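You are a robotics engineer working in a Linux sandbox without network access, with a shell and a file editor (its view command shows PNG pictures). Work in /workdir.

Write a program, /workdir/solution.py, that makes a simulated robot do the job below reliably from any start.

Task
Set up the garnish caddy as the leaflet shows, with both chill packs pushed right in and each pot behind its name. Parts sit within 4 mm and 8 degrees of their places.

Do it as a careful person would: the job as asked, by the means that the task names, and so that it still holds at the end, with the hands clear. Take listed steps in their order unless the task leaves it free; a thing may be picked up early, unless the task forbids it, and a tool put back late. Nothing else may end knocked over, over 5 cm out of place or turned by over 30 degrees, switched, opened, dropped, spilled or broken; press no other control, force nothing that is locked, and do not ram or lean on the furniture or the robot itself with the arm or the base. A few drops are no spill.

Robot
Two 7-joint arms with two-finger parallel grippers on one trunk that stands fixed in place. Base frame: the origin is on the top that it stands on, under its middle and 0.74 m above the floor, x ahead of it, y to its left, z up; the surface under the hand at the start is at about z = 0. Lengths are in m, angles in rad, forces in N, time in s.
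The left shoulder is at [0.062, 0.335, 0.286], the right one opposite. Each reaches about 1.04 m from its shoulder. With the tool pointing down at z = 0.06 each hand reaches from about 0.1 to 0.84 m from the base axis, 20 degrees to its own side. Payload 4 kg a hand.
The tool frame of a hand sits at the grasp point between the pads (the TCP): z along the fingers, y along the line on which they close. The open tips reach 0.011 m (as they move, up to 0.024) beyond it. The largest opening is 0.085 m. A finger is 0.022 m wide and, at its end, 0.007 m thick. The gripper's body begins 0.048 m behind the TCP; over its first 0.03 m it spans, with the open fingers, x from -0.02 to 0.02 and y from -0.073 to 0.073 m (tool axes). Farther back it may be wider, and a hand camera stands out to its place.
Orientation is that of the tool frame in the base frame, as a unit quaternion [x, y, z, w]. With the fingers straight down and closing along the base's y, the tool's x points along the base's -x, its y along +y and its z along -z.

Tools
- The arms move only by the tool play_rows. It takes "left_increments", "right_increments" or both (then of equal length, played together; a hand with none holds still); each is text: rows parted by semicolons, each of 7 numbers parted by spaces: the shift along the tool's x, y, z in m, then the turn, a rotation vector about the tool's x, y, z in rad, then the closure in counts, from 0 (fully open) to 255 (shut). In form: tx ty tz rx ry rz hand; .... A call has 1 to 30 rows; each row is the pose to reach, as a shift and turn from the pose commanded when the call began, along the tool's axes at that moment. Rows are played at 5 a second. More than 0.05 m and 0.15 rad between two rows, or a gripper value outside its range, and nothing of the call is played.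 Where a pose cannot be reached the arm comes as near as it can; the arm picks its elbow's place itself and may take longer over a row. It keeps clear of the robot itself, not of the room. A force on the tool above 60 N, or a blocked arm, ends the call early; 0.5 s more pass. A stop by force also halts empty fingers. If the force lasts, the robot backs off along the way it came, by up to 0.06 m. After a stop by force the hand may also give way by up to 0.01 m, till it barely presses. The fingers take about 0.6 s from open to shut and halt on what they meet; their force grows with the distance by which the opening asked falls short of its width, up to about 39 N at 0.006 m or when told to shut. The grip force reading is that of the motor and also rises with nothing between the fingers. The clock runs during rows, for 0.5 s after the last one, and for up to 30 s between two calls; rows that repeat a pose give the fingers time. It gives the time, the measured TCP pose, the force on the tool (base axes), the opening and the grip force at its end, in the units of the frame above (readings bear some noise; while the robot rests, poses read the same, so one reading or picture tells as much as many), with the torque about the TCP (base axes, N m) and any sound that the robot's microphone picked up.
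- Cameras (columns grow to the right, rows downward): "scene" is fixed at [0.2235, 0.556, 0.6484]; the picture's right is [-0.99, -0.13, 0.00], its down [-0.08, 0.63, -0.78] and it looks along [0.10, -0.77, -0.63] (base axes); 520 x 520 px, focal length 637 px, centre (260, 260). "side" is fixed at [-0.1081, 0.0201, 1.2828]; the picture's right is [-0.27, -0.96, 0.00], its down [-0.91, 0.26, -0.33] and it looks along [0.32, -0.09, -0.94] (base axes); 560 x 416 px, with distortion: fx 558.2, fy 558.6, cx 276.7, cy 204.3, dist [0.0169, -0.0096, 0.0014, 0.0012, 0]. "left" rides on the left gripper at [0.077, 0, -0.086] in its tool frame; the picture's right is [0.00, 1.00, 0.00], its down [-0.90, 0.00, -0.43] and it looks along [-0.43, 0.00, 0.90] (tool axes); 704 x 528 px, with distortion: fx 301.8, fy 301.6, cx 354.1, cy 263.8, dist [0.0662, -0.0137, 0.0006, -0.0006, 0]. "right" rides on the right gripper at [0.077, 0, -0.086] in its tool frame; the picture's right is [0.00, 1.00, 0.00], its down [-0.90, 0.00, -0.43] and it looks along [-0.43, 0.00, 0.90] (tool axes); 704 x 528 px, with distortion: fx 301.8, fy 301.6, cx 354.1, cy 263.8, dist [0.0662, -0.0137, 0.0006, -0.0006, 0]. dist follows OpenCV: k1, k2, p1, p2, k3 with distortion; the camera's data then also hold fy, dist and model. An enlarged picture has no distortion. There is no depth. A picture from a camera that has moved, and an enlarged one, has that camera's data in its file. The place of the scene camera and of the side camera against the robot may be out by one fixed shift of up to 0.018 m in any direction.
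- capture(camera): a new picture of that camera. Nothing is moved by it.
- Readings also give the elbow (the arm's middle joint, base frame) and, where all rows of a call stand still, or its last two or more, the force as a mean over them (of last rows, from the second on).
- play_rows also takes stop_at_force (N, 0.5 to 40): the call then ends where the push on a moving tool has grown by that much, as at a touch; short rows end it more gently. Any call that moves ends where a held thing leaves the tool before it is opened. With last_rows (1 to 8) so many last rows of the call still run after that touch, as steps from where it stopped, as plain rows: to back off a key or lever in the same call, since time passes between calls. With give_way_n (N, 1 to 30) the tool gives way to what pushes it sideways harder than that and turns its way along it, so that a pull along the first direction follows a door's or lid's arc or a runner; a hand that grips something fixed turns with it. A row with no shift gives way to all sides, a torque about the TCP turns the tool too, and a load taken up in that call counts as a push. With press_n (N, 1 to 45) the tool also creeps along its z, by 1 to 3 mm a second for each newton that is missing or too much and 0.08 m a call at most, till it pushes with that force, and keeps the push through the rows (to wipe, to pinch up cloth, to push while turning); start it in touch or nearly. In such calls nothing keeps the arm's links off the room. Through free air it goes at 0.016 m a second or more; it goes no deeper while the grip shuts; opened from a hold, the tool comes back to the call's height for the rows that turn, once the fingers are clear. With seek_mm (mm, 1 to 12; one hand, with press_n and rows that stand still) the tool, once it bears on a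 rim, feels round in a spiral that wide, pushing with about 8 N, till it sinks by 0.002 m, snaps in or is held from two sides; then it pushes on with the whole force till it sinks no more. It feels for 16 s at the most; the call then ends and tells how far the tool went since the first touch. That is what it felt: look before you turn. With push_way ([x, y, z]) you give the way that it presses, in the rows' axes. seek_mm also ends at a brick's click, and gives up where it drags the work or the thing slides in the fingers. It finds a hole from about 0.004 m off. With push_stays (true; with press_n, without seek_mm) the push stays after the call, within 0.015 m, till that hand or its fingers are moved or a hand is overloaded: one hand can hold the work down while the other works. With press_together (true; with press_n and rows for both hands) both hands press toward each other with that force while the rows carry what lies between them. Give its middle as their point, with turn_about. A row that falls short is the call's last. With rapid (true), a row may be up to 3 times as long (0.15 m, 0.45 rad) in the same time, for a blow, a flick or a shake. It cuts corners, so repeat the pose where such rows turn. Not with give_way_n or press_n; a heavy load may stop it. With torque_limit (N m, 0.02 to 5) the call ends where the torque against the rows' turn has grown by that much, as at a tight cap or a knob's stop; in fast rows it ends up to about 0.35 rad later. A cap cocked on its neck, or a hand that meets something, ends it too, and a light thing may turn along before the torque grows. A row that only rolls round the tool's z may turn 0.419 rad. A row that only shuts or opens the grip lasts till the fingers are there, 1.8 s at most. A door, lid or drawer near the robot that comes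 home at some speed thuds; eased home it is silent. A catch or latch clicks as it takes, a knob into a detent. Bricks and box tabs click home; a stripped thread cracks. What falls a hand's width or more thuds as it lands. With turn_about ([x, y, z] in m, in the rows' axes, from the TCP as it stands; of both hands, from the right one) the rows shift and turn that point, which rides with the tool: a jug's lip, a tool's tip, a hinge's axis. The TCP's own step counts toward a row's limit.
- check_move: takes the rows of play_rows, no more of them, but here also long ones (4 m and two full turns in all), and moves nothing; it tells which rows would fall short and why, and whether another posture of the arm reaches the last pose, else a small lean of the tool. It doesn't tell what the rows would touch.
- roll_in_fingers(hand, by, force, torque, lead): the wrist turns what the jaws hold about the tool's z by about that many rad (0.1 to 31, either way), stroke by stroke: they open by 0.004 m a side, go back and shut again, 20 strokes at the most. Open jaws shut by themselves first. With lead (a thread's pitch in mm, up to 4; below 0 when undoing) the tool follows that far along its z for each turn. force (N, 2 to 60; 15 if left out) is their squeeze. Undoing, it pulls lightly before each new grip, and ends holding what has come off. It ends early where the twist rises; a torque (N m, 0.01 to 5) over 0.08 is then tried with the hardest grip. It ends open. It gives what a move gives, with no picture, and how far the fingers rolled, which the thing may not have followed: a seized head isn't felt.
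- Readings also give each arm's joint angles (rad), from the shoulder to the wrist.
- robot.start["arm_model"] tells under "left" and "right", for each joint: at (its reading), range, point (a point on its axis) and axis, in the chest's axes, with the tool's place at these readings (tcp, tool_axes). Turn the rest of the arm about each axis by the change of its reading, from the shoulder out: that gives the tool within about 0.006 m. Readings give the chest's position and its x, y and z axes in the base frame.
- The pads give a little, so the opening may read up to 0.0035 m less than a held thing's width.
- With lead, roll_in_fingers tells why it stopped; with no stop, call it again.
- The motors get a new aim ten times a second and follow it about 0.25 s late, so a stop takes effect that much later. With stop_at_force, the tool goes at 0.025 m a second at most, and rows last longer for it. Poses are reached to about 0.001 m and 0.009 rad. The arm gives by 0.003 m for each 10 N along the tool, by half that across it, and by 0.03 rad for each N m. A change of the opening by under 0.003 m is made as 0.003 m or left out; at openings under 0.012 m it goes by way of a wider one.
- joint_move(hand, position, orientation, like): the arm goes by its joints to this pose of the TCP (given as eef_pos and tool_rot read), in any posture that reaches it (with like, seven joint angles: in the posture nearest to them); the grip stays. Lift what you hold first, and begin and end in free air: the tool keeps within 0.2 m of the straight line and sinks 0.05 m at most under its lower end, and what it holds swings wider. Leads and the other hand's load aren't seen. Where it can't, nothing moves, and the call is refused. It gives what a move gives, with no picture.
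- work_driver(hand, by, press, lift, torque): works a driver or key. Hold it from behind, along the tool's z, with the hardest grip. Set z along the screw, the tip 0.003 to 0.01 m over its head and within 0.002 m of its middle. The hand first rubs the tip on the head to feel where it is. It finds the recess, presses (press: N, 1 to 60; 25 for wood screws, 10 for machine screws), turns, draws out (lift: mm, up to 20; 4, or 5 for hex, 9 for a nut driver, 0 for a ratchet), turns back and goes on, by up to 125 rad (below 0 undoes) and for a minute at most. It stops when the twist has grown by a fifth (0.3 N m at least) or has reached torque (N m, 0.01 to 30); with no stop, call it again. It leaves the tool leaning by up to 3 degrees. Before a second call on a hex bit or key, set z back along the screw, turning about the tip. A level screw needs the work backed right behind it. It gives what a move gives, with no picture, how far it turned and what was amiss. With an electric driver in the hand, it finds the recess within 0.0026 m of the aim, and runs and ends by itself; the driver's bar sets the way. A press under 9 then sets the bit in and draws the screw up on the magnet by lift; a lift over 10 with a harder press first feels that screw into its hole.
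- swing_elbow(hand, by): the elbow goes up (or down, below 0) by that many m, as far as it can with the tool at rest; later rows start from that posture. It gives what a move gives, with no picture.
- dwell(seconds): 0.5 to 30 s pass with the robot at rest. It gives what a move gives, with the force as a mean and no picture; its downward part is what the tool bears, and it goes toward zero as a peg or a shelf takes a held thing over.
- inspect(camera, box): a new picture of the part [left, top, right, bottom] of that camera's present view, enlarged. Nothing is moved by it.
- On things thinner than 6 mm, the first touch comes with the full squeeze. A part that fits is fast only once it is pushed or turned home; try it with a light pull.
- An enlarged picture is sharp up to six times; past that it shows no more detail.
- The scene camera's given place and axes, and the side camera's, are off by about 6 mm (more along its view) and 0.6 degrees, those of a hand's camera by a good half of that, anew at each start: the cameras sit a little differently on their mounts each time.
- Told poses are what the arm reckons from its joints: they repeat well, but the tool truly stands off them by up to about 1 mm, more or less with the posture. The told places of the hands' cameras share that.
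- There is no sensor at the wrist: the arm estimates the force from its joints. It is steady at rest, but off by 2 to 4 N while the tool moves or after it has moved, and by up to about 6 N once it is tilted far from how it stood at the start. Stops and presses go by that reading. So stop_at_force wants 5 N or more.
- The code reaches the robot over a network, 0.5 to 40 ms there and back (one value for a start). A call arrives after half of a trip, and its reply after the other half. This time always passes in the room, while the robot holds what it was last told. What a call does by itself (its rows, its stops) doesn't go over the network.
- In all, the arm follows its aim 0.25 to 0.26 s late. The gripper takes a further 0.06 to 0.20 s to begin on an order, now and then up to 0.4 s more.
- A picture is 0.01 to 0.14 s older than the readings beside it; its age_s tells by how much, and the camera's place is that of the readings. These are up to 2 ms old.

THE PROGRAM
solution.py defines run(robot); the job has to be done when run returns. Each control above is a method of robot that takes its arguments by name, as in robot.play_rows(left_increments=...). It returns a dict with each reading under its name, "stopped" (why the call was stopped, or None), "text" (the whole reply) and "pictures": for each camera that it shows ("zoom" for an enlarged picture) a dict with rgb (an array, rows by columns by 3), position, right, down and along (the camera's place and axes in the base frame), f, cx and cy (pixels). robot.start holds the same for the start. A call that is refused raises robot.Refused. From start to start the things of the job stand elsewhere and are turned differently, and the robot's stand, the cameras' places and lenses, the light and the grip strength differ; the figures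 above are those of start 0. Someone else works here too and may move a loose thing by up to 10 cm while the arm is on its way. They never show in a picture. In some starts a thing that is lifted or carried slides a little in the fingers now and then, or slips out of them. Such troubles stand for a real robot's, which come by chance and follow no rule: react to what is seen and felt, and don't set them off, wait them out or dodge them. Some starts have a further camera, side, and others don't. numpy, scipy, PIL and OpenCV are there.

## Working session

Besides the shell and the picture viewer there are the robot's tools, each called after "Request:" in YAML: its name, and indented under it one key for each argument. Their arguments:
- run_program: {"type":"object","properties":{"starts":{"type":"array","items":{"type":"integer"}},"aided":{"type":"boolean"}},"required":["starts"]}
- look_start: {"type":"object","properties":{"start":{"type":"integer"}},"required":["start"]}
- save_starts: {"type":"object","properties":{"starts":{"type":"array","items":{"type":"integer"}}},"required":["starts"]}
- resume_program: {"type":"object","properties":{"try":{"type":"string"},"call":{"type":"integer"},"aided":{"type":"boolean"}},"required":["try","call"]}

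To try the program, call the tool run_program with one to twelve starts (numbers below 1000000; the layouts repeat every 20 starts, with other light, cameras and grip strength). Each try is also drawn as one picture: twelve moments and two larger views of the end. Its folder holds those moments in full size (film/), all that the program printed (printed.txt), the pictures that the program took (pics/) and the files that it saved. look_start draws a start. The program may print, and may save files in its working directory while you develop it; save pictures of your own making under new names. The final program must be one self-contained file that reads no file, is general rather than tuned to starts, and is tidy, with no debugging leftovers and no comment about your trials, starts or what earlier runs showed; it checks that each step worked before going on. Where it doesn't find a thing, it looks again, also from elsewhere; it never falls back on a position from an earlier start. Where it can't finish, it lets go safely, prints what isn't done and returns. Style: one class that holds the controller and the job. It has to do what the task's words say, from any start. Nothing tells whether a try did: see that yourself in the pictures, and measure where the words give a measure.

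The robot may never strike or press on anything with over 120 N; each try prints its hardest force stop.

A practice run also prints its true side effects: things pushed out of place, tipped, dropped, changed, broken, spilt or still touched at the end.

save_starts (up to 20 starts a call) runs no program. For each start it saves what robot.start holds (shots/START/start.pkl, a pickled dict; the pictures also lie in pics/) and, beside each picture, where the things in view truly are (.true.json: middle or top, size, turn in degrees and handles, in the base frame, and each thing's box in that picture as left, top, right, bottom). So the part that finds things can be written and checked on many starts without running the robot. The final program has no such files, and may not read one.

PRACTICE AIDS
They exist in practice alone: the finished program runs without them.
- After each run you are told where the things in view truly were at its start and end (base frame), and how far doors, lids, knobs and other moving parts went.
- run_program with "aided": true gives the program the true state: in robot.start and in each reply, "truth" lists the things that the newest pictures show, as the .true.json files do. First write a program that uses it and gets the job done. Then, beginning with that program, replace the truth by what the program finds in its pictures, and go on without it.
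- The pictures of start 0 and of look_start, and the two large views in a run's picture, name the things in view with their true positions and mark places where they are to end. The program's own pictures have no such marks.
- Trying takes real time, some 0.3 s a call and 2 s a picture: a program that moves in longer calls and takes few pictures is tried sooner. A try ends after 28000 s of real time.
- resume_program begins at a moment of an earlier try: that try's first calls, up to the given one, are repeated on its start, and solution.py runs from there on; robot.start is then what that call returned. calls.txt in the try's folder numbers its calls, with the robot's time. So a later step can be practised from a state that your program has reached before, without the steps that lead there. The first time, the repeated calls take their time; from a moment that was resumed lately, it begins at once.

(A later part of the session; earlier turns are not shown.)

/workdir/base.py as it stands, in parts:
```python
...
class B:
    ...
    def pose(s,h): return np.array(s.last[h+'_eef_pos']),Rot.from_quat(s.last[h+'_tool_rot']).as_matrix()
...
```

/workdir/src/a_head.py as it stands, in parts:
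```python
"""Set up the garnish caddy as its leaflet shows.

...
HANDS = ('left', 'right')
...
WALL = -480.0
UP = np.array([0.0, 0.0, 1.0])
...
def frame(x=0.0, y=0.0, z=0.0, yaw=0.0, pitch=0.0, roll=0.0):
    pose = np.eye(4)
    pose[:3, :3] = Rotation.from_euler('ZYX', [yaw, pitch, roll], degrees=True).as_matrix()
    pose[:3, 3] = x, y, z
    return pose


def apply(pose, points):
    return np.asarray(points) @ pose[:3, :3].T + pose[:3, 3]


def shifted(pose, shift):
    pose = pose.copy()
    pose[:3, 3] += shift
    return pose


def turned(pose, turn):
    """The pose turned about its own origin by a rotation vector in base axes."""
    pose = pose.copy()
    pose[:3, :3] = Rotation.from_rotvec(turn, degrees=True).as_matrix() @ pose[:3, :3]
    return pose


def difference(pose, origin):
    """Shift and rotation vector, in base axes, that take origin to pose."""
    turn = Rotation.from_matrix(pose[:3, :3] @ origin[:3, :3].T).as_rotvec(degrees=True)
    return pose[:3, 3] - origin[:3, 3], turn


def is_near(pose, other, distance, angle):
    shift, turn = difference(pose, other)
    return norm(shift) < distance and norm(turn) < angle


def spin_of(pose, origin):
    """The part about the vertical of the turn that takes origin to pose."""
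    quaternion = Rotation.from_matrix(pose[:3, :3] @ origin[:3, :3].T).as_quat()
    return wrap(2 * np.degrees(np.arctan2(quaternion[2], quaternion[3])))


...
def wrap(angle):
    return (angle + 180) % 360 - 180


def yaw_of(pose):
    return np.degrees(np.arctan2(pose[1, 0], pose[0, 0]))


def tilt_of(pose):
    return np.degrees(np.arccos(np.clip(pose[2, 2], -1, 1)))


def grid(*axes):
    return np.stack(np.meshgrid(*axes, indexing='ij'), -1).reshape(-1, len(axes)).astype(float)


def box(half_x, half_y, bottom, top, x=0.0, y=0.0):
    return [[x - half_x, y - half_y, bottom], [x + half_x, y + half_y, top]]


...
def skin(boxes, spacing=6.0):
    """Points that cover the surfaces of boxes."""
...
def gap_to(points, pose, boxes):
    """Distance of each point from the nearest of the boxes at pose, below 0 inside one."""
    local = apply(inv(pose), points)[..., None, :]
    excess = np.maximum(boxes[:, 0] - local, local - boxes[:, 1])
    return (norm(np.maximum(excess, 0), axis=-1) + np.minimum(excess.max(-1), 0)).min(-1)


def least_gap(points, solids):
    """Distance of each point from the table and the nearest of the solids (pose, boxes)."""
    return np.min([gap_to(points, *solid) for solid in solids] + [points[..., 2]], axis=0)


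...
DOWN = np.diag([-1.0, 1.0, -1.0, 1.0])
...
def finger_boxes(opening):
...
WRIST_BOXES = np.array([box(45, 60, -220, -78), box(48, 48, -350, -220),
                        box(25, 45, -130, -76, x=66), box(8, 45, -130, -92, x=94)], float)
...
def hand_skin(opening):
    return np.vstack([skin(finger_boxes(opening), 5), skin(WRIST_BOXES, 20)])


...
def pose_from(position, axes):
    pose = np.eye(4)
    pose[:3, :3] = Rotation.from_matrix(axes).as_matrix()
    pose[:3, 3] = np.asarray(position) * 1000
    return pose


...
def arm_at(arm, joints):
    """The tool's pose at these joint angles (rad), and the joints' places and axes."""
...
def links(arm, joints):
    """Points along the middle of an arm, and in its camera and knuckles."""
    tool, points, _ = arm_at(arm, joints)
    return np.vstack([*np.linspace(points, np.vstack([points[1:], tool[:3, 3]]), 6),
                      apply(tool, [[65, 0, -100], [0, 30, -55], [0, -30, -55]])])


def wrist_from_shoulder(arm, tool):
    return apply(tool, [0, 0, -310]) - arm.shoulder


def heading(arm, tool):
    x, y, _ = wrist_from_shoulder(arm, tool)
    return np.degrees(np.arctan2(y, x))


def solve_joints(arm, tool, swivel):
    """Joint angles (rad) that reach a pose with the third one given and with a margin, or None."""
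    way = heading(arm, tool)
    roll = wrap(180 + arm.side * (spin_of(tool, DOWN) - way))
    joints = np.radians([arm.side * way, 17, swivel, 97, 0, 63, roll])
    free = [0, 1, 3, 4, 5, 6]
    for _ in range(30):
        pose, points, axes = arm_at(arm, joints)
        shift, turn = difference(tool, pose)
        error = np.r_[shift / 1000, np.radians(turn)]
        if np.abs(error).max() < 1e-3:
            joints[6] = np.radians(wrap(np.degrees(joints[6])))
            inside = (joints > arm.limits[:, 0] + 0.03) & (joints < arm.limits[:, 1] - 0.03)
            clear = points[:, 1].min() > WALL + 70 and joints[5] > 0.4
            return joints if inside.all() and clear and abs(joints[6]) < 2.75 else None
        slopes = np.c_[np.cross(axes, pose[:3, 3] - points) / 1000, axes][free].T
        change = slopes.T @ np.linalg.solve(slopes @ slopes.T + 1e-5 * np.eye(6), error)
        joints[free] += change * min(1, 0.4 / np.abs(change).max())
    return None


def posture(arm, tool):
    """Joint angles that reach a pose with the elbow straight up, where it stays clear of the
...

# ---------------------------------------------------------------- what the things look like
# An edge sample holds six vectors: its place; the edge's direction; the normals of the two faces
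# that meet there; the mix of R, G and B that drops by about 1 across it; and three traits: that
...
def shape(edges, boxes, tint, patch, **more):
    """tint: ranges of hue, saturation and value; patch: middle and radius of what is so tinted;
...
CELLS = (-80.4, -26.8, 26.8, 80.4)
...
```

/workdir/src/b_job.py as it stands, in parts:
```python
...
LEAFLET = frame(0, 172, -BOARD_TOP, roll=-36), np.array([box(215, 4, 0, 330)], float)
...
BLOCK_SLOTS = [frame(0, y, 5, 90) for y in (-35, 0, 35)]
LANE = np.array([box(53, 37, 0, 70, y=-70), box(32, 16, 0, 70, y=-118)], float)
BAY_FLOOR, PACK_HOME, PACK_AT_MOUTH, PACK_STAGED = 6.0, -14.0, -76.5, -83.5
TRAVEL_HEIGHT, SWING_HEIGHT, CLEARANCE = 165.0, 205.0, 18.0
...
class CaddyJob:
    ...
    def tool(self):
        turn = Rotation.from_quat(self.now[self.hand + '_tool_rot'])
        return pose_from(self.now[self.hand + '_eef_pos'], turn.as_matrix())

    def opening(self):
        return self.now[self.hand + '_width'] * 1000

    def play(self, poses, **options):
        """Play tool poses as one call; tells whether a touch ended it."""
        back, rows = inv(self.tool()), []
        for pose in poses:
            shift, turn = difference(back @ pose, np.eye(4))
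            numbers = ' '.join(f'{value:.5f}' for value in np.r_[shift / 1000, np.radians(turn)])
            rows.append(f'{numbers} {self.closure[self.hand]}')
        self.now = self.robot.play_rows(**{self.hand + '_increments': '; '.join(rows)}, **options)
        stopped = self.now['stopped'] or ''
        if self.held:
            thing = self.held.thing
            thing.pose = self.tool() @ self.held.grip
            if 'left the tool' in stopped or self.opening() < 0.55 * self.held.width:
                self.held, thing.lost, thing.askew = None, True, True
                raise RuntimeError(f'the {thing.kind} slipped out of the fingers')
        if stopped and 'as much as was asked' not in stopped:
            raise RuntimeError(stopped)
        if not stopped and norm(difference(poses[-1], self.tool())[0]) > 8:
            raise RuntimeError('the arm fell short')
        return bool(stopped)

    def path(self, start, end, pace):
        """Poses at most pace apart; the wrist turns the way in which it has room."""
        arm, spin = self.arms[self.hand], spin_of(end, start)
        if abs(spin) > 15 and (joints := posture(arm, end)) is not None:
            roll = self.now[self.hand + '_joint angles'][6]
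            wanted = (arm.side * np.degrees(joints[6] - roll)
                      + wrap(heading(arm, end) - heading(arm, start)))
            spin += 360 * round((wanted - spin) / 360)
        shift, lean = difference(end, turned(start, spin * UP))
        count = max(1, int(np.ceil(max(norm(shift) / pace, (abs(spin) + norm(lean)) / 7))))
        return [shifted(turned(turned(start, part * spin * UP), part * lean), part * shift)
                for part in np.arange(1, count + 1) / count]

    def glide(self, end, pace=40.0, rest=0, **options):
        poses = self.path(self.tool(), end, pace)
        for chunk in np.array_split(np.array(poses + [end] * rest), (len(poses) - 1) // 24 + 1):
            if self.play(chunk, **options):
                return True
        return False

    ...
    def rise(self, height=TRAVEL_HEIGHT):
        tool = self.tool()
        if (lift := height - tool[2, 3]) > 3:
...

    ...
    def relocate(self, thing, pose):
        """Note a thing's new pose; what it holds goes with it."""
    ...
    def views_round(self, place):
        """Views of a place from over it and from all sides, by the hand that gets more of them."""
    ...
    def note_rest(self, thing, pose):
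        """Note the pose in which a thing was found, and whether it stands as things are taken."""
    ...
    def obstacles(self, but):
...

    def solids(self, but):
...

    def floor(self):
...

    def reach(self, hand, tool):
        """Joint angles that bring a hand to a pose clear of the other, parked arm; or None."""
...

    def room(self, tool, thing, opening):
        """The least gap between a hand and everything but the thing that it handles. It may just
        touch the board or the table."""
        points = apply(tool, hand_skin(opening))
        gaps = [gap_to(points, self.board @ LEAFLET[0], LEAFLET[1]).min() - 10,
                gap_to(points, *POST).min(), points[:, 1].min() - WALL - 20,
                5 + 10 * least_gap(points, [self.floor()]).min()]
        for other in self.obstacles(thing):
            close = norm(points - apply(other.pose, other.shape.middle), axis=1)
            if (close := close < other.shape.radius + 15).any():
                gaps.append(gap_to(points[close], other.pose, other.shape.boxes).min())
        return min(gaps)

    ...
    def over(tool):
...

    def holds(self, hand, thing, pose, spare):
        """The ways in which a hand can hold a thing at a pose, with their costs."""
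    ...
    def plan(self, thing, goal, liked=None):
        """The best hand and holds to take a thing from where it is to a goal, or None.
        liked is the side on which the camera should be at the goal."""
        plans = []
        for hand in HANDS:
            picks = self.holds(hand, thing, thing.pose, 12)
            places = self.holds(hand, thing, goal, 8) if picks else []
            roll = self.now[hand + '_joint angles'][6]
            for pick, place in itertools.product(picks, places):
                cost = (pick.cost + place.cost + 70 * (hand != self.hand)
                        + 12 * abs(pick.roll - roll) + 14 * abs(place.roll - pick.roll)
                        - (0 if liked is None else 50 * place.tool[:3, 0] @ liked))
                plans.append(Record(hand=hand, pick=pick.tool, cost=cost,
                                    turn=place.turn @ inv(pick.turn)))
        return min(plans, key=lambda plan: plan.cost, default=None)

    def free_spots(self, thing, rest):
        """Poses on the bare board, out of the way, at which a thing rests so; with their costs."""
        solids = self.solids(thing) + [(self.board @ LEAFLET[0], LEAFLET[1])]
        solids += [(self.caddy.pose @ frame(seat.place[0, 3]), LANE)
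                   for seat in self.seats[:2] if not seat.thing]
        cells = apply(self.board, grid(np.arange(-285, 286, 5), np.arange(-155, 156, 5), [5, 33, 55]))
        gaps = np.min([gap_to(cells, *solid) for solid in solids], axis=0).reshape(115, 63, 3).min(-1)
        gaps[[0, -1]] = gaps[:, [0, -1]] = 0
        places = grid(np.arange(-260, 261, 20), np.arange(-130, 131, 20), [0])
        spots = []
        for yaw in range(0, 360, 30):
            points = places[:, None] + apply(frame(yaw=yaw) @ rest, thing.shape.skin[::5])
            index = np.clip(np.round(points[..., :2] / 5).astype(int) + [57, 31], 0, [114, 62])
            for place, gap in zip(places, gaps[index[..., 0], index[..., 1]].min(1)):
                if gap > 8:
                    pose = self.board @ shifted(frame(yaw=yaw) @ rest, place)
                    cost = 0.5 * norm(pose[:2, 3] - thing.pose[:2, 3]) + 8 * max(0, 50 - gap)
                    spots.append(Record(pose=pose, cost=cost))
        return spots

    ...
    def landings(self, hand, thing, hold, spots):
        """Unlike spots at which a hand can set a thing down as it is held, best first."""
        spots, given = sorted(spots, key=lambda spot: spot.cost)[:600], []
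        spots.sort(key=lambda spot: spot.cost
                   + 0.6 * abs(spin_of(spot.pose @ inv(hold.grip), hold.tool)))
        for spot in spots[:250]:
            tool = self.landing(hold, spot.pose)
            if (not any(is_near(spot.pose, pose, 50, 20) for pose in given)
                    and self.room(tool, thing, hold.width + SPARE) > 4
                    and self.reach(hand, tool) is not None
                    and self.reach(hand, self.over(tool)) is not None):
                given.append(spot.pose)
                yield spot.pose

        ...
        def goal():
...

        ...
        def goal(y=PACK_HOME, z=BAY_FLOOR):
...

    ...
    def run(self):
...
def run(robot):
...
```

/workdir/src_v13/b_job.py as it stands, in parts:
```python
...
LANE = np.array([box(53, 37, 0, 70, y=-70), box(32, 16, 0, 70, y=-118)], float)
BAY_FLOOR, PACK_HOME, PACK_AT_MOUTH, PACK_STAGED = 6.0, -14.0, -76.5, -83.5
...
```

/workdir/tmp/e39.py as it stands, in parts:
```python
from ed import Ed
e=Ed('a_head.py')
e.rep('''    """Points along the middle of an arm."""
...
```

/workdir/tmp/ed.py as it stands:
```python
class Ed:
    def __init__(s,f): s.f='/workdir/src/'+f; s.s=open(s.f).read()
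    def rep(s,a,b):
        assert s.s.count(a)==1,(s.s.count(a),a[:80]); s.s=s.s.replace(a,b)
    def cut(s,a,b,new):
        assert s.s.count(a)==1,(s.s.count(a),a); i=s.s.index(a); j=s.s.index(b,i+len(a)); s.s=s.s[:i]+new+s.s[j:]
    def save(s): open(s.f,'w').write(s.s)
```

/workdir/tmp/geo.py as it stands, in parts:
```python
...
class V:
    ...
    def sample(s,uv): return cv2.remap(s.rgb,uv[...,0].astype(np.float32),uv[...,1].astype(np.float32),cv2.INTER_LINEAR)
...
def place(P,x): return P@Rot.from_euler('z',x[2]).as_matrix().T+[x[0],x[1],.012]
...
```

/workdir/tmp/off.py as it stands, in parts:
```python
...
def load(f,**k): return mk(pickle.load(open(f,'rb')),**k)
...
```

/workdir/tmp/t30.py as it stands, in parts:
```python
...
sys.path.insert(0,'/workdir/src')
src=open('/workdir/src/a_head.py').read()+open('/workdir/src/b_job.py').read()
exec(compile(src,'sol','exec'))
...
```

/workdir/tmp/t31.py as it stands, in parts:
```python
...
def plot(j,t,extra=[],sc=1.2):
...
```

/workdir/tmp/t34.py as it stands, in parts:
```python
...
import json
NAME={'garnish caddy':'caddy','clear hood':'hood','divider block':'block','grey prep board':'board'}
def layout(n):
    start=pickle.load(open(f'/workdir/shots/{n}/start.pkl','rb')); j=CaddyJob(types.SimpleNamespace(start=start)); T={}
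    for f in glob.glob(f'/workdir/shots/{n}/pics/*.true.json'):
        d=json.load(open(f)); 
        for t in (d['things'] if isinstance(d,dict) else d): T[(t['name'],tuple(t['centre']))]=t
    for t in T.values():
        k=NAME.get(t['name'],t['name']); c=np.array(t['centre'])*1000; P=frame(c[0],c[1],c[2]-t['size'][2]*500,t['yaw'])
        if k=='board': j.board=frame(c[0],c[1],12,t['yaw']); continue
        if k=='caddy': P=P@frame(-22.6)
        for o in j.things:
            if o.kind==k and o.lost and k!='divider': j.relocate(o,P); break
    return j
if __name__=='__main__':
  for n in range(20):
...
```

```bash
cd /workdir/tmp && cat > e40.py <<'EOF'
from ed import Ed
e=Ed('a_head.py')
e.rep("""            clear = points[:, 1].min() > WALL + 70 and joints[5] > 0.4
            return joints if inside.all() and clear and abs(joints[6]) < 2.75 else None
""","""            steady = abs(joints[6]) < 2.75 and (joints[5] > 0.4 or tilt_of(tool @ DOWN) < 10)
            return joints if inside.all() and steady and points[:, 1].min() > WALL + 70 else None
""")
e.save()
EOF
python3 e40.py; cat > t36.py <<'EOF'
from t34 import *
for n in range(20):
    j=layout(n); out=[]
    for t in j.things[6:8]:
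        r=[]
        for s in j.seats[:2]:
            lane=j.caddy.pose@frame(s.place[0,3]); inl=[o for o in j.obstacles(t) if o.shape.pinches and not o.holder and gap_to(apply(o.pose,o.shape.skin),lane,LANE).min()<3]
            for o in inl: o.lost=True
            g=j.caddy.pose@frame(s.place[0,3],PACK_STAGED,0); p=j.plan(t,g); p0=t.pose; t.pose=g; p2=j.plan(t,j.caddy.pose@s.place); t.pose=p0
            r.append((p.hand[0] if p else '-')+(p2.hand[0] if p2 else '-')+''.join('('+o.kind[:3]+')' for o in inl))
            if not p: r.append(str([[len(j.holds(h,t,P,12)) for h in HANDS] for P in (t.pose,g)]))
            for o in inl: o.lost=False
        out.append(r)
    print(n,*out)
EOF
python3 t36.py
```

```text
0 ['ll(pic)', 'll(oli)'] ['rl(pic)', 'rl(oli)']
1 ['ll(pic)', 'll'] ['rl(pic)', 'rl']
2 ['ll(pic)', 'll'] ['rl(pic)', 'rl']
3 ['ll', 'll'] ['rl', 'rl']
4 ['ll(pic)', '--', '[[1, 0], [0, 0]]'] ['-l(pic)', '[[0, 1], [1, 0]]', '--', '[[0, 1], [0, 0]]']
5 ['ll(pic)', 'll'] ['rl(pic)', 'rl']
6 ['ll(pic)', 'll'] ['rl(pic)', 'rl']
7 ['ll', 'll'] ['rl', 'rl']
8 ['ll(pic)', 'll'] ['rl(pic)', 'rl']
9 ['ll(pic)', 'll'] ['rl(pic)', 'rl']
10 ['ll', 'll'] ['rl', 'rl']
11 ['ll(pic)', 'll'] ['-l(pic)', '[[0, 0], [1, 1]]', '-l', '[[0, 0], [1, 1]]']
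12 ['ll', 'll'] ['rl', 'rl']
13 ['--', '[[1, 0], [0, 0]]', 'll'] ['--', '[[0, 1], [0, 0]]', 'rl']
14 ['ll', 'll'] ['rl', 'rl']
15 ['ll(pic)', 'll(pic)'] ['rl(pic)', 'rl(pic)']
16 ['ll', 'll'] ['rl', 'rl']
17 ['ll', 'll'] ['rl', 'rl']
18 ['ll(pic)', 'll'] ['rl(pic)', 'rl']
19 ['ll', 'll'] ['rl', 'rl']
```

```bash
cd /workdir/tmp && cat > t37.py <<'EOF'
from t34 import *
ims=[]
for n,ti,si in [(4,6,1),(4,7,0),(11,7,1),(13,6,0)]:
    j=layout(n); t=j.things[ti]; s=j.seats[si]; g=j.caddy.pose@frame(s.place[0,3],PACK_STAGED,0); ex=[]
    for P in (t.pose,g):
        tool=P@t.shape.grip; ex+=[(tool,finger_boxes(36),(0,160,0)),(tool,WRIST_BOXES,(0,160,160))]
        print(n,ti,pp(tool),'room',round(j.room(tool,t,36),1),[(h,posture(j.arms[h],tool),j.reach(h,tool) is not None,j.reach(h,j.over(tool)) is not None, round(norm(wrist_from_shoulder(j.arms[h],tool))),round(norm(wrist_from_shoulder(j.arms[h],j.over(tool))))) for h in HANDS])
    ims.append(plot(j,t,ex,.9))
Image.fromarray(np.vstack([np.hstack(ims[:2]),np.hstack(ims[2:])])).save('m.png')
EOF
python3 t37.py
```

```text
4 6 [ 190. -330.   38.   -4.    0.  180.] room 34.8 [('left', array([ 1.37,  1.13,  0.  ,  0.82, -0.  ,  1.19, -1.3 ]), True, True, 680, 703), ('right', None, False, False, 147, 231)]
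4 6 [192. -41.  38.   0.   0. 180.] room -4.0 [('left', array([ 1.23,  0.63,  0.  ,  2.03, -0.  ,  0.48, -1.23]), True, True, 403, 441), ('right', array([ 1.14,  0.55,  0.  ,  2.28, -0.  ,  0.32, -1.14]), True, True, 329, 374)]
4 7 [ 308. -336.   38.    4.    0.  180.] room 24.7 [('left', array([ 1.21,  1.28,  0.  ,  0.49, -0.  ,  1.38, -1.28]), True, False, 718, 740), ('right', array([-0.03,  0.49,  0.  ,  2.49, -0.  ,  0.16,  0.1 ]), True, True, 259, 314)]
4 7 [ 192. -150.   38.    0.    0.  180.] room -13.1 [('left', array([ 1.3 ,  0.77,  0.  ,  1.66, -0.  ,  0.7 , -1.3 ]), True, True, 506, 537), ('right', None, False, True, 237, 297)]
11 7 [ 447. -299.   38. -173.    0.  180.] room 34.8 [('left', None, False, False, 745, 766), ('right', None, False, False, 393, 432)]
11 7 [242.   9.  38.   0.   0. 180.] room 7.3 [('left', array([ 1.05,  0.6 ,  0.  ,  2.11,  0.  ,  0.43, -1.05]), True, True, 378, 418), ('right', array([ 1.08,  0.62,  0.  ,  2.06, -0.  ,  0.46, -1.08]), True, True, 394, 433)]
13 6 [ 240. -280.   38.   -4.    0.  180.] room 34.8 [('left', array([ 1.28,  1.03,  0.  ,  1.05,  0.  ,  1.06, -1.21]), True, True, 644, 668), ('right', None, False, True, 198, 267)]
13 6 [ 242. -100.   38.    0.    0.  180.] room -2.9 [('left', array([ 1.17,  0.73,  0.  ,  1.78,  0.  ,  0.64, -1.17]), True, True, 476, 508), ('right', array([ 0.9 ,  0.52,  0.  ,  2.35, -0.  ,  0.27, -0.9 ]), True, True, 304, 352)]
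```

View /workdir/tmp/m.png

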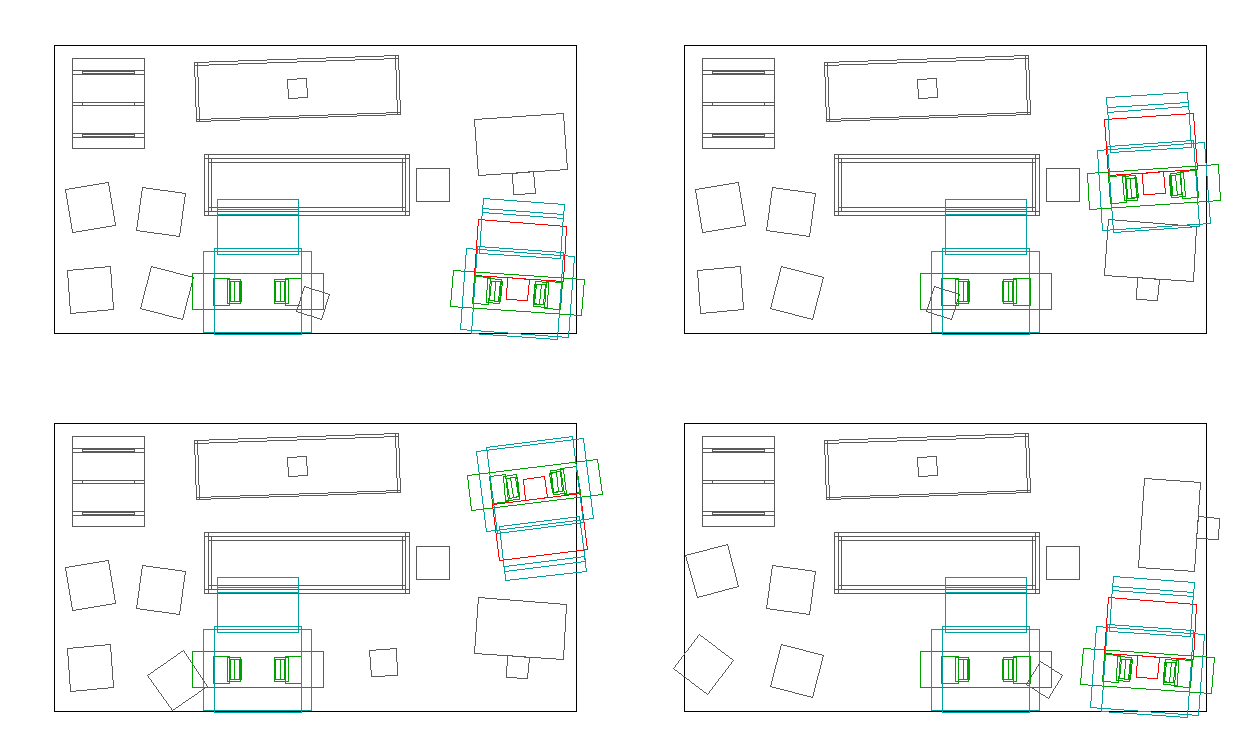

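```bash
cd /workdir/tmp && cat > fake.py <<'EOF'
"""Kinematic stand-in with perfect sight, to check the planning logic offline."""
import warnings; warnings.simplefilter('ignore')
import sys,pickle,time,glob,types,json,random,copy,traceback
src=open('/workdir/src/a_head.py').read()+open('/workdir/src/b_job.py').read()
exec(compile(src,'sol','exec'))
np.set_printoptions(suppress=True,precision=2,linewidth=200)
def pp(T): return np.r_[T[:3,3],Rotation.from_matrix(T[:3,:3]).as_euler('ZYX',degrees=True)].round(0)
NAME={'garnish caddy':'caddy','clear hood':'hood','divider block':'block','grey prep board':'board'}
def fit(views,shape,pose,*a,**k): return Record(pose=pose,support=1.,share=1.)
def slid_pose(views,shape,pose,*a): return Record(pose=pose,support=1.,share=1.)
class Refused(Exception): pass
class Bot:
    Refused=Refused
    def __init__(s,start): s.start=start; s.now=dict(start,stopped=None); s.calls=0
    def put(s,h,T,q):
        s.now=dict(s.now,**{h+'_eef_pos':T[:3,3]/1000,h+'_tool_rot':Rotation.from_matrix(T[:3,:3]).as_quat(),h+'_joint angles':q})
    def ik(s,arm,T,q):
        q=np.array(q,float)
        for _ in range(12):
            pose,points,axes=arm_at(arm,q); sh,tu=difference(T,pose); e=np.r_[sh/1000,np.radians(tu)]
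            if np.abs(e).max()<1e-3: break
            J=np.c_[np.cross(axes,pose[:3,3]-points)/1000,axes].T*[1,1,.3,1,1,1,1]
            q=np.clip(q+np.array([1,1,.3,1,1,1,1])*(J.T@np.linalg.solve(J@J.T+1e-5*np.eye(6),e)),*arm.limits.T)
        return q,np.abs(e).max()
    def play_rows(s,**k):
        j=s.j; h=j.hand; T0=j.tool(); q=s.now[h+'_joint angles']; rows=k[h+'_increments'].split(';'); s.calls+=1; prev=T0
        if len(rows)>30: raise Refused('rows')
        for n,r in enumerate(rows):
            v=np.array(r.split(),float); D=np.eye(4); D[:3,3]=v[:3]*1000; D[:3,:3]=Rotation.from_rotvec(v[3:6]).as_matrix(); T=T0@D
            if not is_near(T,prev,50,8.6): raise Refused('row too long')
            if not is_near(T,prev,.01,.01):
                q,e=s.ik(j.arms[h],T,q)
                if e>5e-3: j.note('SHORT %.3f'%e,pp(T),q)
                if n%2==0 or n==len(rows)-1: j.collide(T,q)
            prev=T
        s.put(h,T,q); w=85.3-v[6]*.335
        s.now[h+'_width']=(w if v[6]<250 else j.expect)/1000
        return s.now
    def joint_move(s,hand,position,like,orientation):
        T=pose_from(position,Rotation.from_quat(orientation).as_matrix()); q,e=s.ik(s.j.arms[hand],T,like); s.calls+=1
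        s.put(hand,T,q); return s.now
class Job(CaddyJob):
    notes=None; verbose=False
    def note(s,*a):
        t=' '.join(map(str,a))
        if not s.notes or s.notes[-1][:14]!=t[:14]: s.notes.append(t); s.verbose and print(t,flush=True)
    def collide(s,T,q):
        w=s.opening(); pts=apply(T,hand_skin(int(round(w/4)*4))[::3]); held=s.held and s.held.thing
        for o in s.things:
            if o.pose is None or o is held or o is s.target or (o.kind=='divider' and o.holder is s.block and s.target and s.target.kind=='divider'): continue
            if norm(pts-apply(o.pose,o.shape.middle),axis=1).min()<o.shape.radius and (g:=gap_to(pts,o.pose,o.shape.boxes).min())<-1.5: s.note('HIT hand',o.kind,round(g,1),pp(T))
            if held and o is not s.caddy and o.holder is not s.caddy and (g:=gap_to(apply(T@s.held.grip,held.shape.skin[::3]),o.pose,o.shape.boxes).min())<-2.5: s.note('HIT load',o.kind,held.kind,round(g,1),pp(T))
        if least_gap(pts,[s.floor()]).min()<-2.5: s.note('HIT floor',pp(T))
        if gap_to(pts,s.board@LEAFLET[0],LEAFLET[1]).min()<0: s.note('HIT leaflet',pp(T))
        L=links(s.arms[s.hand],q)
        if L[:,1].min()<WALL+50: s.note('WALL',q)
    def picture(s,around=None): s.pics+=1; return Record()
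    def look(s,wanted=None): s.pics+=1; return Record(seen=list(s.things))
    def refit(s,thing,*a): return Record(pose=thing.pose,support=1.,share=1.)
    def calibrate(s): s.cameras[s.hand].calibrated=True
    def read_names(s):
        for seat,x in zip(s.seats[5:9],s.rng.sample(CELLS,4)): seat.place=frame(x,0,28)
    def hunt(s,thing):
        n=len(s.views_round(apply(thing.pose,thing.shape.middle)))
        if n<3: s.note('VIEWS',n,pp(thing.pose))
        s.note_rest(thing,min((thing.pose@t for t in thing.shape.stands),key=tilt_of))
    def shut_on(s,thing,width): s.expect=width; super().shut_on(thing,width)
    def pick(s,thing,*a):
        s.target=thing
        if s.moves and s.rng.random()<s.moves: s.disturb()
        super().pick(thing,*a)
    def move_out(s,thing,way): s.target=thing; s.note('move',thing.kind,way.hand,way.width,'lean %.0f>%.0f'%(tilt_of(way.tool@DOWN),tilt_of(way.goal@inv(way.grip)@DOWN)),'to tilt %.0f'%tilt_of(way.goal)); super().move_out(thing,way)
    def free_hand(s): s.note('ERR',repr(sys.exc_info()[1])); super().free_hand()
    def scatter(s,t,rest,r):
        for _ in range(200):
            a=s.rng.uniform(0,6.28); d=s.rng.uniform(.2,1)*r; m=apply(t.pose,t.shape.middle)
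            P=frame(m[0]+d*np.cos(a),m[1]+d*np.sin(a),12,yaw_of(t.pose)+s.rng.uniform(-1,1)*(180 if tilt_of(rest)>5 else 25))@rest
            pts=apply(P,t.shape.skin); c=apply(inv(s.board),apply(P,t.shape.middle))
            if abs(c[0])<280 and abs(c[1])<150 and min(gap_to(pts,*x).min() for x in s.solids(t))>1: return P
        return None
    def disturb(s):
        t=s.rng.choice([t for t in s.things[2:10] if not t.holder and not t.askew] or [None])
        if t and (P:=s.scatter(t,frame(),100)) is not None: t.pose=P; s.note('moved',t.kind)
    def carry_over(s,end):
        t=s.held.thing
        if s.drops and s.rng.random()<s.drops and not t.askew:
            P=s.scatter(t,s.rng.choice(t.shape.lies or [frame()]),70)
            if P is not None:
                s.held=None; s.rise(); t.pose=P; t.lost=t.askew=True; s.note('drop',t.kind,pp(P)); raise RuntimeError('slipped')
        super().carry_over(end)
def layout(n,seed=0,moves=0,drops=0):
    start=pickle.load(open(f'/workdir/shots/{n}/start.pkl','rb')); b=Bot(start); j=b.j=Job(b); T={}
    j.notes=[]; j.rng=random.Random(n*1000+seed); j.moves=moves; j.drops=drops; j.pics=0; j.target=None
    for f in sorted(glob.glob(f'/workdir/shots/{n}/pics/*.true.json')):
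        d=json.load(open(f))
        for t in (d['things'] if isinstance(d,dict) else d): T[(t['name'],tuple(t['centre']))]=t
    for t in T.values():
        k=NAME.get(t['name'],t['name']); c=np.array(t['centre'])*1000; P=frame(c[0],c[1],12,t['yaw'])
        if k=='board': j.board=P; continue
        if k=='caddy': P=P@frame(-22.6)
        for o in j.things:
            if o.kind==k and o.lost and k!='divider': j.relocate(o,P); break
    return j
if __name__=='__main__':
    import io
    seed,moves,drops=int(sys.argv[1]),float(sys.argv[2]),float(sys.argv[3])
    for n in map(int,sys.argv[4:]):
        j=layout(n,seed,moves,drops); c=time.process_time(); o=io.StringIO()
        with contextlib.redirect_stdout(o):
            try: j.run()
            except Exception: j.notes.append(traceback.format_exc())
        print('==',n,o.getvalue().strip(),'calls',j.robot.calls,'pics',j.pics,'cpu %.0f'%(time.process_time()-c)); [print('    ',x) for x in j.notes[:25] if x!="ERR RuntimeError('slipped')"]; sys.stdout.flush()
EOF
export OMP_NUM_THREADS=1 OPENBLAS_NUM_THREADS=1; (timeout 570 python3 fake.py 0 0 0 0 2 4 6 8 10 12 14 16 18 > o1.txt & timeout 570 python3 fake.py 0 0 0 1 3 5 7 9 11 13 15 17 19 > o2.txt; wait); cat o1.txt o2.txt | cut -c1-170
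```

```text
== 0 The garnish caddy is set up. calls 199 pics 118 cpu 13
     move pick cup left 29.3 lean 0>0 to tilt 0
     move olive pot right 48 lean 0>0 to tilt 0
     SHORT 0.031 [ 331. -141.  112. -148.    0. -180.] [ 0.59  0.36 -0.02  2.17  0.01  0.61  3.05]
     SHORT 0.071 [ 340. -164.  112. -148.    0.  180.] [ 0.48  0.36 -0.07  2.18  0.04  0.61  3.05]
     SHORT 0.098 [ 350. -187.  112. -148.    0. -180.] [ 0.34  0.36 -0.14  2.19  0.08  0.6   3.05]
     SHORT 0.115 [ 359. -210.  112. -149.    0. -180.] [ 0.2   0.36 -0.22  2.19  0.14  0.61  3.05]
     SHORT 0.123 [ 368. -233.  112. -149.    0. -180.] [ 0.05  0.38 -0.31  2.18  0.2   0.61  3.05]
     SHORT 0.124 [ 377. -256.  112. -149.    0.  180.] [-0.1   0.39 -0.41  2.17  0.27  0.63  3.05]
     SHORT 0.120 [ 387. -279.  112. -150.    0. -180.] [-0.25  0.42 -0.51  2.15  0.34  0.65  3.05]
     SHORT 0.111 [ 396. -302.  112. -150.    0.  180.] [-0.39  0.45 -0.61  2.13  0.42  0.67  3.05]
     SHORT 0.101 [ 405. -325.  112. -150.    0. -180.] [-0.51  0.49 -0.7   2.1   0.49  0.71  3.05]
     SHORT 0.044 [ 405. -325.  107. -150.    0. -180.] [-0.54  0.52 -0.75  2.11  0.55  0.71  3.05]
     WALL [-0.54  0.52 -0.75  2.11  0.55  0.71  3.05]
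     SHORT 0.012 [ 405. -325.  102. -150.    0. -180.] [-0.54  0.54 -0.76  2.11  0.58  0.7   3.05]
     WALL [-0.54  0.55 -0.76  2.12  0.6   0.69  3.05]
     WALL [-0.53  0.58 -0.75  2.13  0.64  0.67  3.01]
     WALL [-0.52  0.6  -0.74  2.14  0.69  0.65  2.96]
     WALL [-0.51  0.66 -0.73  2.16  0.79  0.61  2.87]
     WALL [-0.5   0.69 -0.72  2.16  0.84  0.6   2.83]
     WALL [-0.49  0.71 -0.71  2.17  0.89  0.58  2.78]
     WALL [-0.5   0.69 -0.72  2.16  0.85  0.59  2.82]
     WALL [-0.51  0.65 -0.73  2.15  0.76  0.62  2.89]
     SHORT 0.032 [ 405. -325.  113. -150.    0. -180.] [-0.57  0.52 -0.79  2.1   0.56  0.74  3.05]
     WALL [-0.57  0.52 -0.79  2.1   0.56  0.74  3.05]
     SHORT 0.077 [ 405. -325.  139. -150.    0. -180.] [-0.63  0.48 -0.87  2.06  0.5   0.82  3.05]
== 2 The garnish caddy is set up. calls 183 pics 110 cpu 10
     move pick cup left 29.3 lean 0>0 to tilt 0
== 4 Not done: chill pack, chill pack, divider, divider, divider, cherry pot, olive pot, lemon pot, onion pot, pick cup, hood (there is no room to take the chill pack). c
     move pick cup left 29.3 lean 0>0 to tilt 0
     move chill pack left 62 lean 15>15 to tilt 0
     SHORT 0.332 [ 360. -302.  115. -138.   15.  180.] [1.23 1.48 0.03 0.03 0.24 2.   1.28]
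     SHORT 2.277 [ 361. -302.  115. -132.   15.  180.] [ 1.27 -0.91  1.57  2.53  3.05  0.27 -2.3 ]
     SHORT 0.774 [ 361. -301.  115. -125.   15. -180.] [ 1.24  2.2   2.13  2.53  1.72 -0.85  0.62]
     SHORT 1.413 [ 362. -301.  115. -118.   15. -180.] [ 0.55  2.07  0.86  0.89  3.05 -1.18  3.05]
     SHORT 0.879 [ 362. -301.  115. -111.   15.  180.] [ 3.05  0.01 -3.05  2.53 -3.05 -1.46 -2.29]
     SHORT 1.826 [ 362. -300.  115. -104.   15. -180.] [ 3.05 -0.38 -3.05  2.21 -3.05 -0.98 -3.05]
     SHORT 1.705 [ 363. -300.  115.  -97.   15. -180.] [ 3.05 -0.38 -3.05  2.21 -3.05 -0.98 -3.05]
     SHORT 1.585 [ 363. -299.  115.  -90.   15.  180.] [ 3.05 -0.37 -3.05  2.21 -3.05 -0.97 -3.05]
     SHORT 1.465 [ 364. -299.  115.  -83.   15.  180.] [ 3.05 -0.37 -3.05  2.21 -3.05 -0.97 -3.05]
     SHORT 1.345 [ 364. -298.  115.  -76.   15.  180.] [ 3.05 -0.37 -3.05  2.2  -3.05 -0.98 -3.05]
     SHORT 1.224 [ 365. -298.  115.  -69.   15. -180.] [ 3.05 -0.37 -3.05  2.2  -3.05 -0.98 -3.05]
     SHORT 1.104 [ 365. -297.  115.  -62.   15.  180.] [ 3.05 -0.37 -3.05  2.2  -3.05 -0.98 -3.05]
     SHORT 0.984 [ 366. -297.  115.  -55.   15.  180.] [ 3.05 -0.37 -3.05  2.19 -3.05 -0.98 -3.05]
     SHORT 0.863 [ 366. -296.  115.  -48.   15.  180.] [ 3.05 -0.37 -3.05  2.19 -3.05 -0.99 -3.05]
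     SHORT 0.743 [ 366. -296.  115.  -42.   15.  180.] [ 3.05 -0.37 -3.05  2.19 -3.05 -0.99 -3.05]
     SHORT 0.663 [ 367. -296.  115.  -35.   15. -180.] [ 3.05 -0.37 -3.05  2.18 -3.05 -1.   -3.05]
     SHORT 0.662 [ 370. -293.  115.    7.   15. -180.] [ 3.05 -0.38 -3.05  2.15 -3.05 -1.03 -3.05]
     SHORT 0.699 [ 372. -291.  115.   42.   15. -180.] [ 3.05 -0.4  -3.05  2.1  -3.05 -1.08 -3.05]
     SHORT 0.819 [ 372. -290.  115.   48.   15.  180.] [ 3.05 -0.41 -3.05  2.09 -3.05 -1.09 -3.05]
     SHORT 0.938 [ 373. -290.  115.   55.   15.  180.] [ 3.05 -0.41 -3.05  2.08 -3.05 -1.11 -3.05]
     SHORT 1.058 [ 373. -289.  115.   62.   15. -180.] [ 3.05 -0.42 -3.05  2.07 -3.05 -1.12 -3.05]
     SHORT 1.177 [ 374. -289.  115.   69.   15.  180.] [ 3.05 -0.43 -3.05  2.06 -3.05 -1.14 -3.05]
     SHORT 1.296 [ 374. -288.  115.   76.   15.  180.] [ 3.05 -0.43 -3.05  2.05 -3.05 -1.15 -3.05]
== 6 The garnish caddy is set up. calls 178 pics 110 cpu 6
     move pick cup left 29.3 lean 0>0 to tilt 0
== 8 The garnish caddy is set up. calls 173 pics 110 cpu 6
     move pick cup left 29.3 lean 0>0 to tilt 0
== 10 The garnish caddy is set up. calls 155 pics 101 cpu 4
== 12 The garnish caddy is set up. calls 155 pics 101 cpu 5
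== 14 The garnish caddy is set up. calls 153 pics 101 cpu 4
== 16 The garnish caddy is set up. calls 153 pics 101 cpu 4
== 18 The garnish caddy is set up. calls 178 pics 110 cpu 6
     move pick cup left 29.3 lean 0>0 to tilt 0
== 1 The garnish caddy is set up. calls 174 pics 110 cpu 10
     move pick cup left 29.3 lean 0>0 to tilt 0
== 3 The garnish caddy is set up. calls 155 pics 101 cpu 5
== 5 The garnish caddy is set up. calls 175 pics 109 cpu 8
     move pick cup left 29.3 lean 0>0 to tilt 0
== 7 The garnish caddy is set up. calls 153 pics 101 cpu 6
== 9 The garnish caddy is set up. calls 178 pics 110 cpu 9
     move pick cup left 29.3 lean 0>0 to tilt 0
== 11 The garnish caddy is set up. calls 202 pics 119 cpu 12
     move pick cup left 29.3 lean 0>0 to tilt 0
     move chill pack left 62 lean 15>15 to tilt 0
== 13 The garnish caddy is set up. calls 181 pics 110 cpu 8
     move pick cup left 29.3 lean 0>0 to tilt 0
== 15 The garnish caddy is set up. calls 178 pics 110 cpu 9
     move pick cup left 29.3 lean 0>0 to tilt 0
== 17 The garnish caddy is set up. calls 153 pics 101 cpu 7
== 19 The garnish caddy is set up. calls 153 pics 101 cpu 5
```

```bash
cd /workdir/tmp && cat > e41.py <<'EOF'
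from ed import Ed
e=Ed('a_head.py')
e.rep('''# ---------------------------------------------------------------- what the things look like
''','''def path_of(arm, roll, start, end, pace):
    """Tool poses at most pace apart, from where the last joint stands at roll (rad); the wrist
    turns the way in which it has room."""
    spin = spin_of(end, start)
    if not is_near(start, end, 60, 15) and (joints := posture(arm, end)) is not None:
        wanted = (arm.side * np.degrees(joints[6] - roll)
                  + wrap(heading(arm, end) - heading(arm, start)))
        spin += 360 * round((wanted - spin) / 360)
    shift, lean = difference(end, turned(start, spin * UP))
    count = max(1, int(np.ceil(max(norm(shift) / pace, (abs(spin) + norm(lean)) / 7))))
    return [shifted(turned(turned(start, part * spin * UP), part * lean), part * shift)
            for part in np.arange(1, count + 1) / count]


# ---------------------------------------------------------------- what the things look like
''')
e.save()
e=Ed('b_job.py')
e.cut("    def path(self","    def glide(",'''    def path(self, start, end, pace):
        roll = self.now[self.hand + '_joint angles'][6]
        return path_of(self.arms[self.hand], roll, start, end, pace)

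''')
e.rep('''    def room(self, tool''','''    def can_carry(self, hand, start, end):
        """Whether a hand gets from over one tool pose to over another."""
        start, end = shifted(start, UP * 80), shifted(end, UP * 80)
        if (joints := self.reach(hand, start)) is None:
            return False
        for pose in path_of(self.arms[hand], joints[6], start, end, 20)[::-3]:
            if self.reach(hand, pose) is None:
                return False
        return True

    def room(self, tool''')
e.rep('''                plans.append(Record(hand=hand, pick=pick.tool, cost=cost,
                                    turn=place.turn @ inv(pick.turn)))
        return min(plans, key=lambda plan: plan.cost, default=None)
''','''                plans.append(Record(hand=hand, pick=pick.tool, place=place.tool, cost=cost,
                                    turn=place.turn @ inv(pick.turn)))
        return next((plan for plan in sorted(plans, key=lambda plan: plan.cost)
                     if self.can_carry(plan.hand, plan.pick, plan.place)), None)
''')
e.rep('''                    and self.reach(hand, self.over(tool)) is not None):
                given''','''                    and self.reach(hand, self.over(tool)) is not None
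                    and self.can_carry(hand, hold.tool, tool)):
                given''')
e.rep("""LANE = np.array([box(53, 37, 0, 70, y=-70), box(32, 16, 0, 70, y=-118)], float)
""","""LANE = np.array([box(53, 37, 0, 70, y=-70), box(32, 16, 0, 70, y=-118), box(48, 50, 45, 70, y=-84),
                 box(72, 54, 70, 99, y=-84)], float)
""")
e.rep("""        cells = apply(self.board, grid(np.arange(-285, 286, 5), np.arange(-155, 156, 5), [5, 33, 55]))
        gaps = np.min([gap_to(cells, *solid) for solid in solids], axis=0).reshape(115, 63, 3).min(-1)
""","""        cells = grid(np.arange(-285, 286, 5), np.arange(-155, 156, 5), [5, 33, 55, 70])
        gaps = np.min([gap_to(apply(self.board, cells), *solid) for solid in solids], axis=0)
        gaps = gaps.reshape(115, 63, -1).min(-1)
""")
e.save()
EOF
python3 e41.py; sed -i "s/if not s.notes or s.notes\[-1\]\[:14\]!=t\[:14\]:/if not s.notes or s.notes[-1][:5]!=t[:5] or t[:4] in ('move','drop','ERR '):/" fake.py
export OMP_NUM_THREADS=1 OPENBLAS_NUM_THREADS=1; (timeout 570 python3 fake.py 0 0 0 0 2 4 6 8 10 12 14 16 18 > o1.txt & timeout 570 python3 fake.py 0 0 0 1 3 5 7 9 11 13 15 17 19 > o2.txt; wait); cat o1.txt o2.txt | cut -c1-170
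```

```text
== 0 The garnish caddy is set up. calls 224 pics 126 cpu 14
     move pick cup left 29.3 lean 0>0 to tilt 0
     move olive pot right 48 lean 0>0 to tilt 0
     move pick cup right 29.3 lean 15>15 to tilt 0
== 2 The garnish caddy is set up. calls 183 pics 110 cpu 9
     move pick cup left 29.3 lean 0>0 to tilt 0
== 4 The garnish caddy is set up. calls 348 pics 173 cpu 33
     move pick cup left 29.3 lean 0>0 to tilt 0
     move chill pack left 62 lean 15>15 to tilt 0
     move chill pack left 62 lean 15>15 to tilt 0
     move chill pack left 62 lean 30>30 to tilt 0
     HIT hand pick cup -5.4 [ 380. -345.   46.   72.   30. -180.]
     SHORT 2.505 [ 380. -345.   56.   30.   30. -180.] [ 3.05  2.2   0.76  0.03 -3.05  2.04  3.05]
     move chill pack left 62 lean 15>15 to tilt 0
     move chill pack left 62 lean 15>15 to tilt 0
     move chill pack left 62 lean 15>15 to tilt 0
     move chill pack left 62 lean 30>30 to tilt 0
     move chill pack left 62 lean 15>15 to tilt 0
     ERR RuntimeError('the chill pack does not stay in one place')
     move chill pack right 62 lean 0>0 to tilt 0
== 6 The garnish caddy is set up. calls 175 pics 109 cpu 9
     move pick cup left 29.3 lean 0>0 to tilt 0
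== 8 The garnish caddy is set up. calls 171 pics 109 cpu 10
     move pick cup left 29.3 lean 0>0 to tilt 0
== 10 The garnish caddy is set up. calls 155 pics 101 cpu 6
== 12 The garnish caddy is set up. calls 155 pics 101 cpu 5
== 14 The garnish caddy is set up. calls 153 pics 101 cpu 7
== 16 The garnish caddy is set up. calls 153 pics 101 cpu 6
== 18 The garnish caddy is set up. calls 175 pics 109 cpu 10
     move pick cup left 29.3 lean 0>0 to tilt 0
== 1 The garnish caddy is set up. calls 172 pics 109 cpu 10
     move pick cup left 29.3 lean 0>0 to tilt 0
== 3 The garnish caddy is set up. calls 155 pics 101 cpu 6
== 5 The garnish caddy is set up. calls 175 pics 109 cpu 7
     move pick cup left 29.3 lean 0>0 to tilt 0
== 7 The garnish caddy is set up. calls 153 pics 101 cpu 5
== 9 The garnish caddy is set up. calls 175 pics 109 cpu 8
     move pick cup left 29.3 lean 0>0 to tilt 0
== 11 The garnish caddy is set up. calls 197 pics 118 cpu 10
     move pick cup left 29.3 lean 0>0 to tilt 0
     move chill pack left 62 lean 15>15 to tilt 0
== 13 The garnish caddy is set up. calls 178 pics 109 cpu 10
     move pick cup left 29.3 lean 0>0 to tilt 0
== 15 The garnish caddy is set up. calls 175 pics 109 cpu 9
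     move pick cup left 29.3 lean 0>0 to tilt 0
== 17 The garnish caddy is set up. calls 200 pics 119 cpu 10
     move pick cup left 29.3 lean 0>0 to tilt 0
     move pick cup right 29.3 lean 15>15 to tilt 0
== 19 The garnish caddy is set up. calls 153 pics 101 cpu 6
```

```bash
cd /workdir/tmp && cat > t38.py <<'EOF'
from fake import *
from t31 import plot
from PIL import Image
ims=[]
class Stop(BaseException): pass
def run(n,seed=0,moves=0,drops=0,skip=0):
    j=layout(n,seed,moves,drops); mr=j.make_room; cnt=[0]
    def make_room(t,goal=None):
        if goal is not None:
            cnt[0]+=1
        if goal is not None and cnt[0]>skip:
            print(n,t.kind,pp(t.pose),'goal',pp(goal)); ex=[]
            for h in HANDS:
                A,B=j.holds(h,t,t.pose,12),j.holds(h,t,goal,8); print('  ',h,len(A),len(B),[j.can_carry(h,a.tool,b.tool) for a in A[:2] for b in B[:2]])
                if A and B:
                    s,e=shifted(A[0].tool,UP*80),shifted(B[0].tool,UP*80)
                    for p in path_of(j.arms[h],A[0].roll,s,e,20)[::3]: print('     ',pp(p),posture(j.arms[h],p),round(norm(wrist_from_shoulder(j.arms[h],p))))
            for P in (t.pose,goal):
                tool=P@t.shape.grip; ex+=[(tool,finger_boxes(36),(0,160,0))]; print('   room',j.room(tool,t,t.shape.width+10))
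            ims.append(plot(j,t,ex,.9)); raise Stop
        return mr(t,goal)
    j.make_room=make_room
    try: j.run()
    except Stop: pass
if __name__=='__main__':
    for n in (0,4,17): run(n)
    Image.fromarray(np.hstack(ims)).save('m.png')
EOF
python3 t38.py
```

```text
0 chill pack [ 275. -332.   12.  -94.    0.    0.] goal [276. -41.  12. -90.   0.   0.]
   left 0 1 []
   right 0 1 []
   room 0.9291019003221557
   room 32.70904203325259
4 chill pack [ 343. -334.   12.  -86.    0.    0.] goal [ 226. -150.   12.  -90.    0.    0.]
   left 0 1 []
   right 1 0 []
   room 24.703150019116013
   room 32.70904203325259
17 chill pack [ 275. -282.   12.  -94.    0.    0.] goal [276.   9.  12. -90.   0.   0.]
   left 0 1 []
   right 0 1 []
   room 0.9291019003221272
   room 23.67744727598886
```

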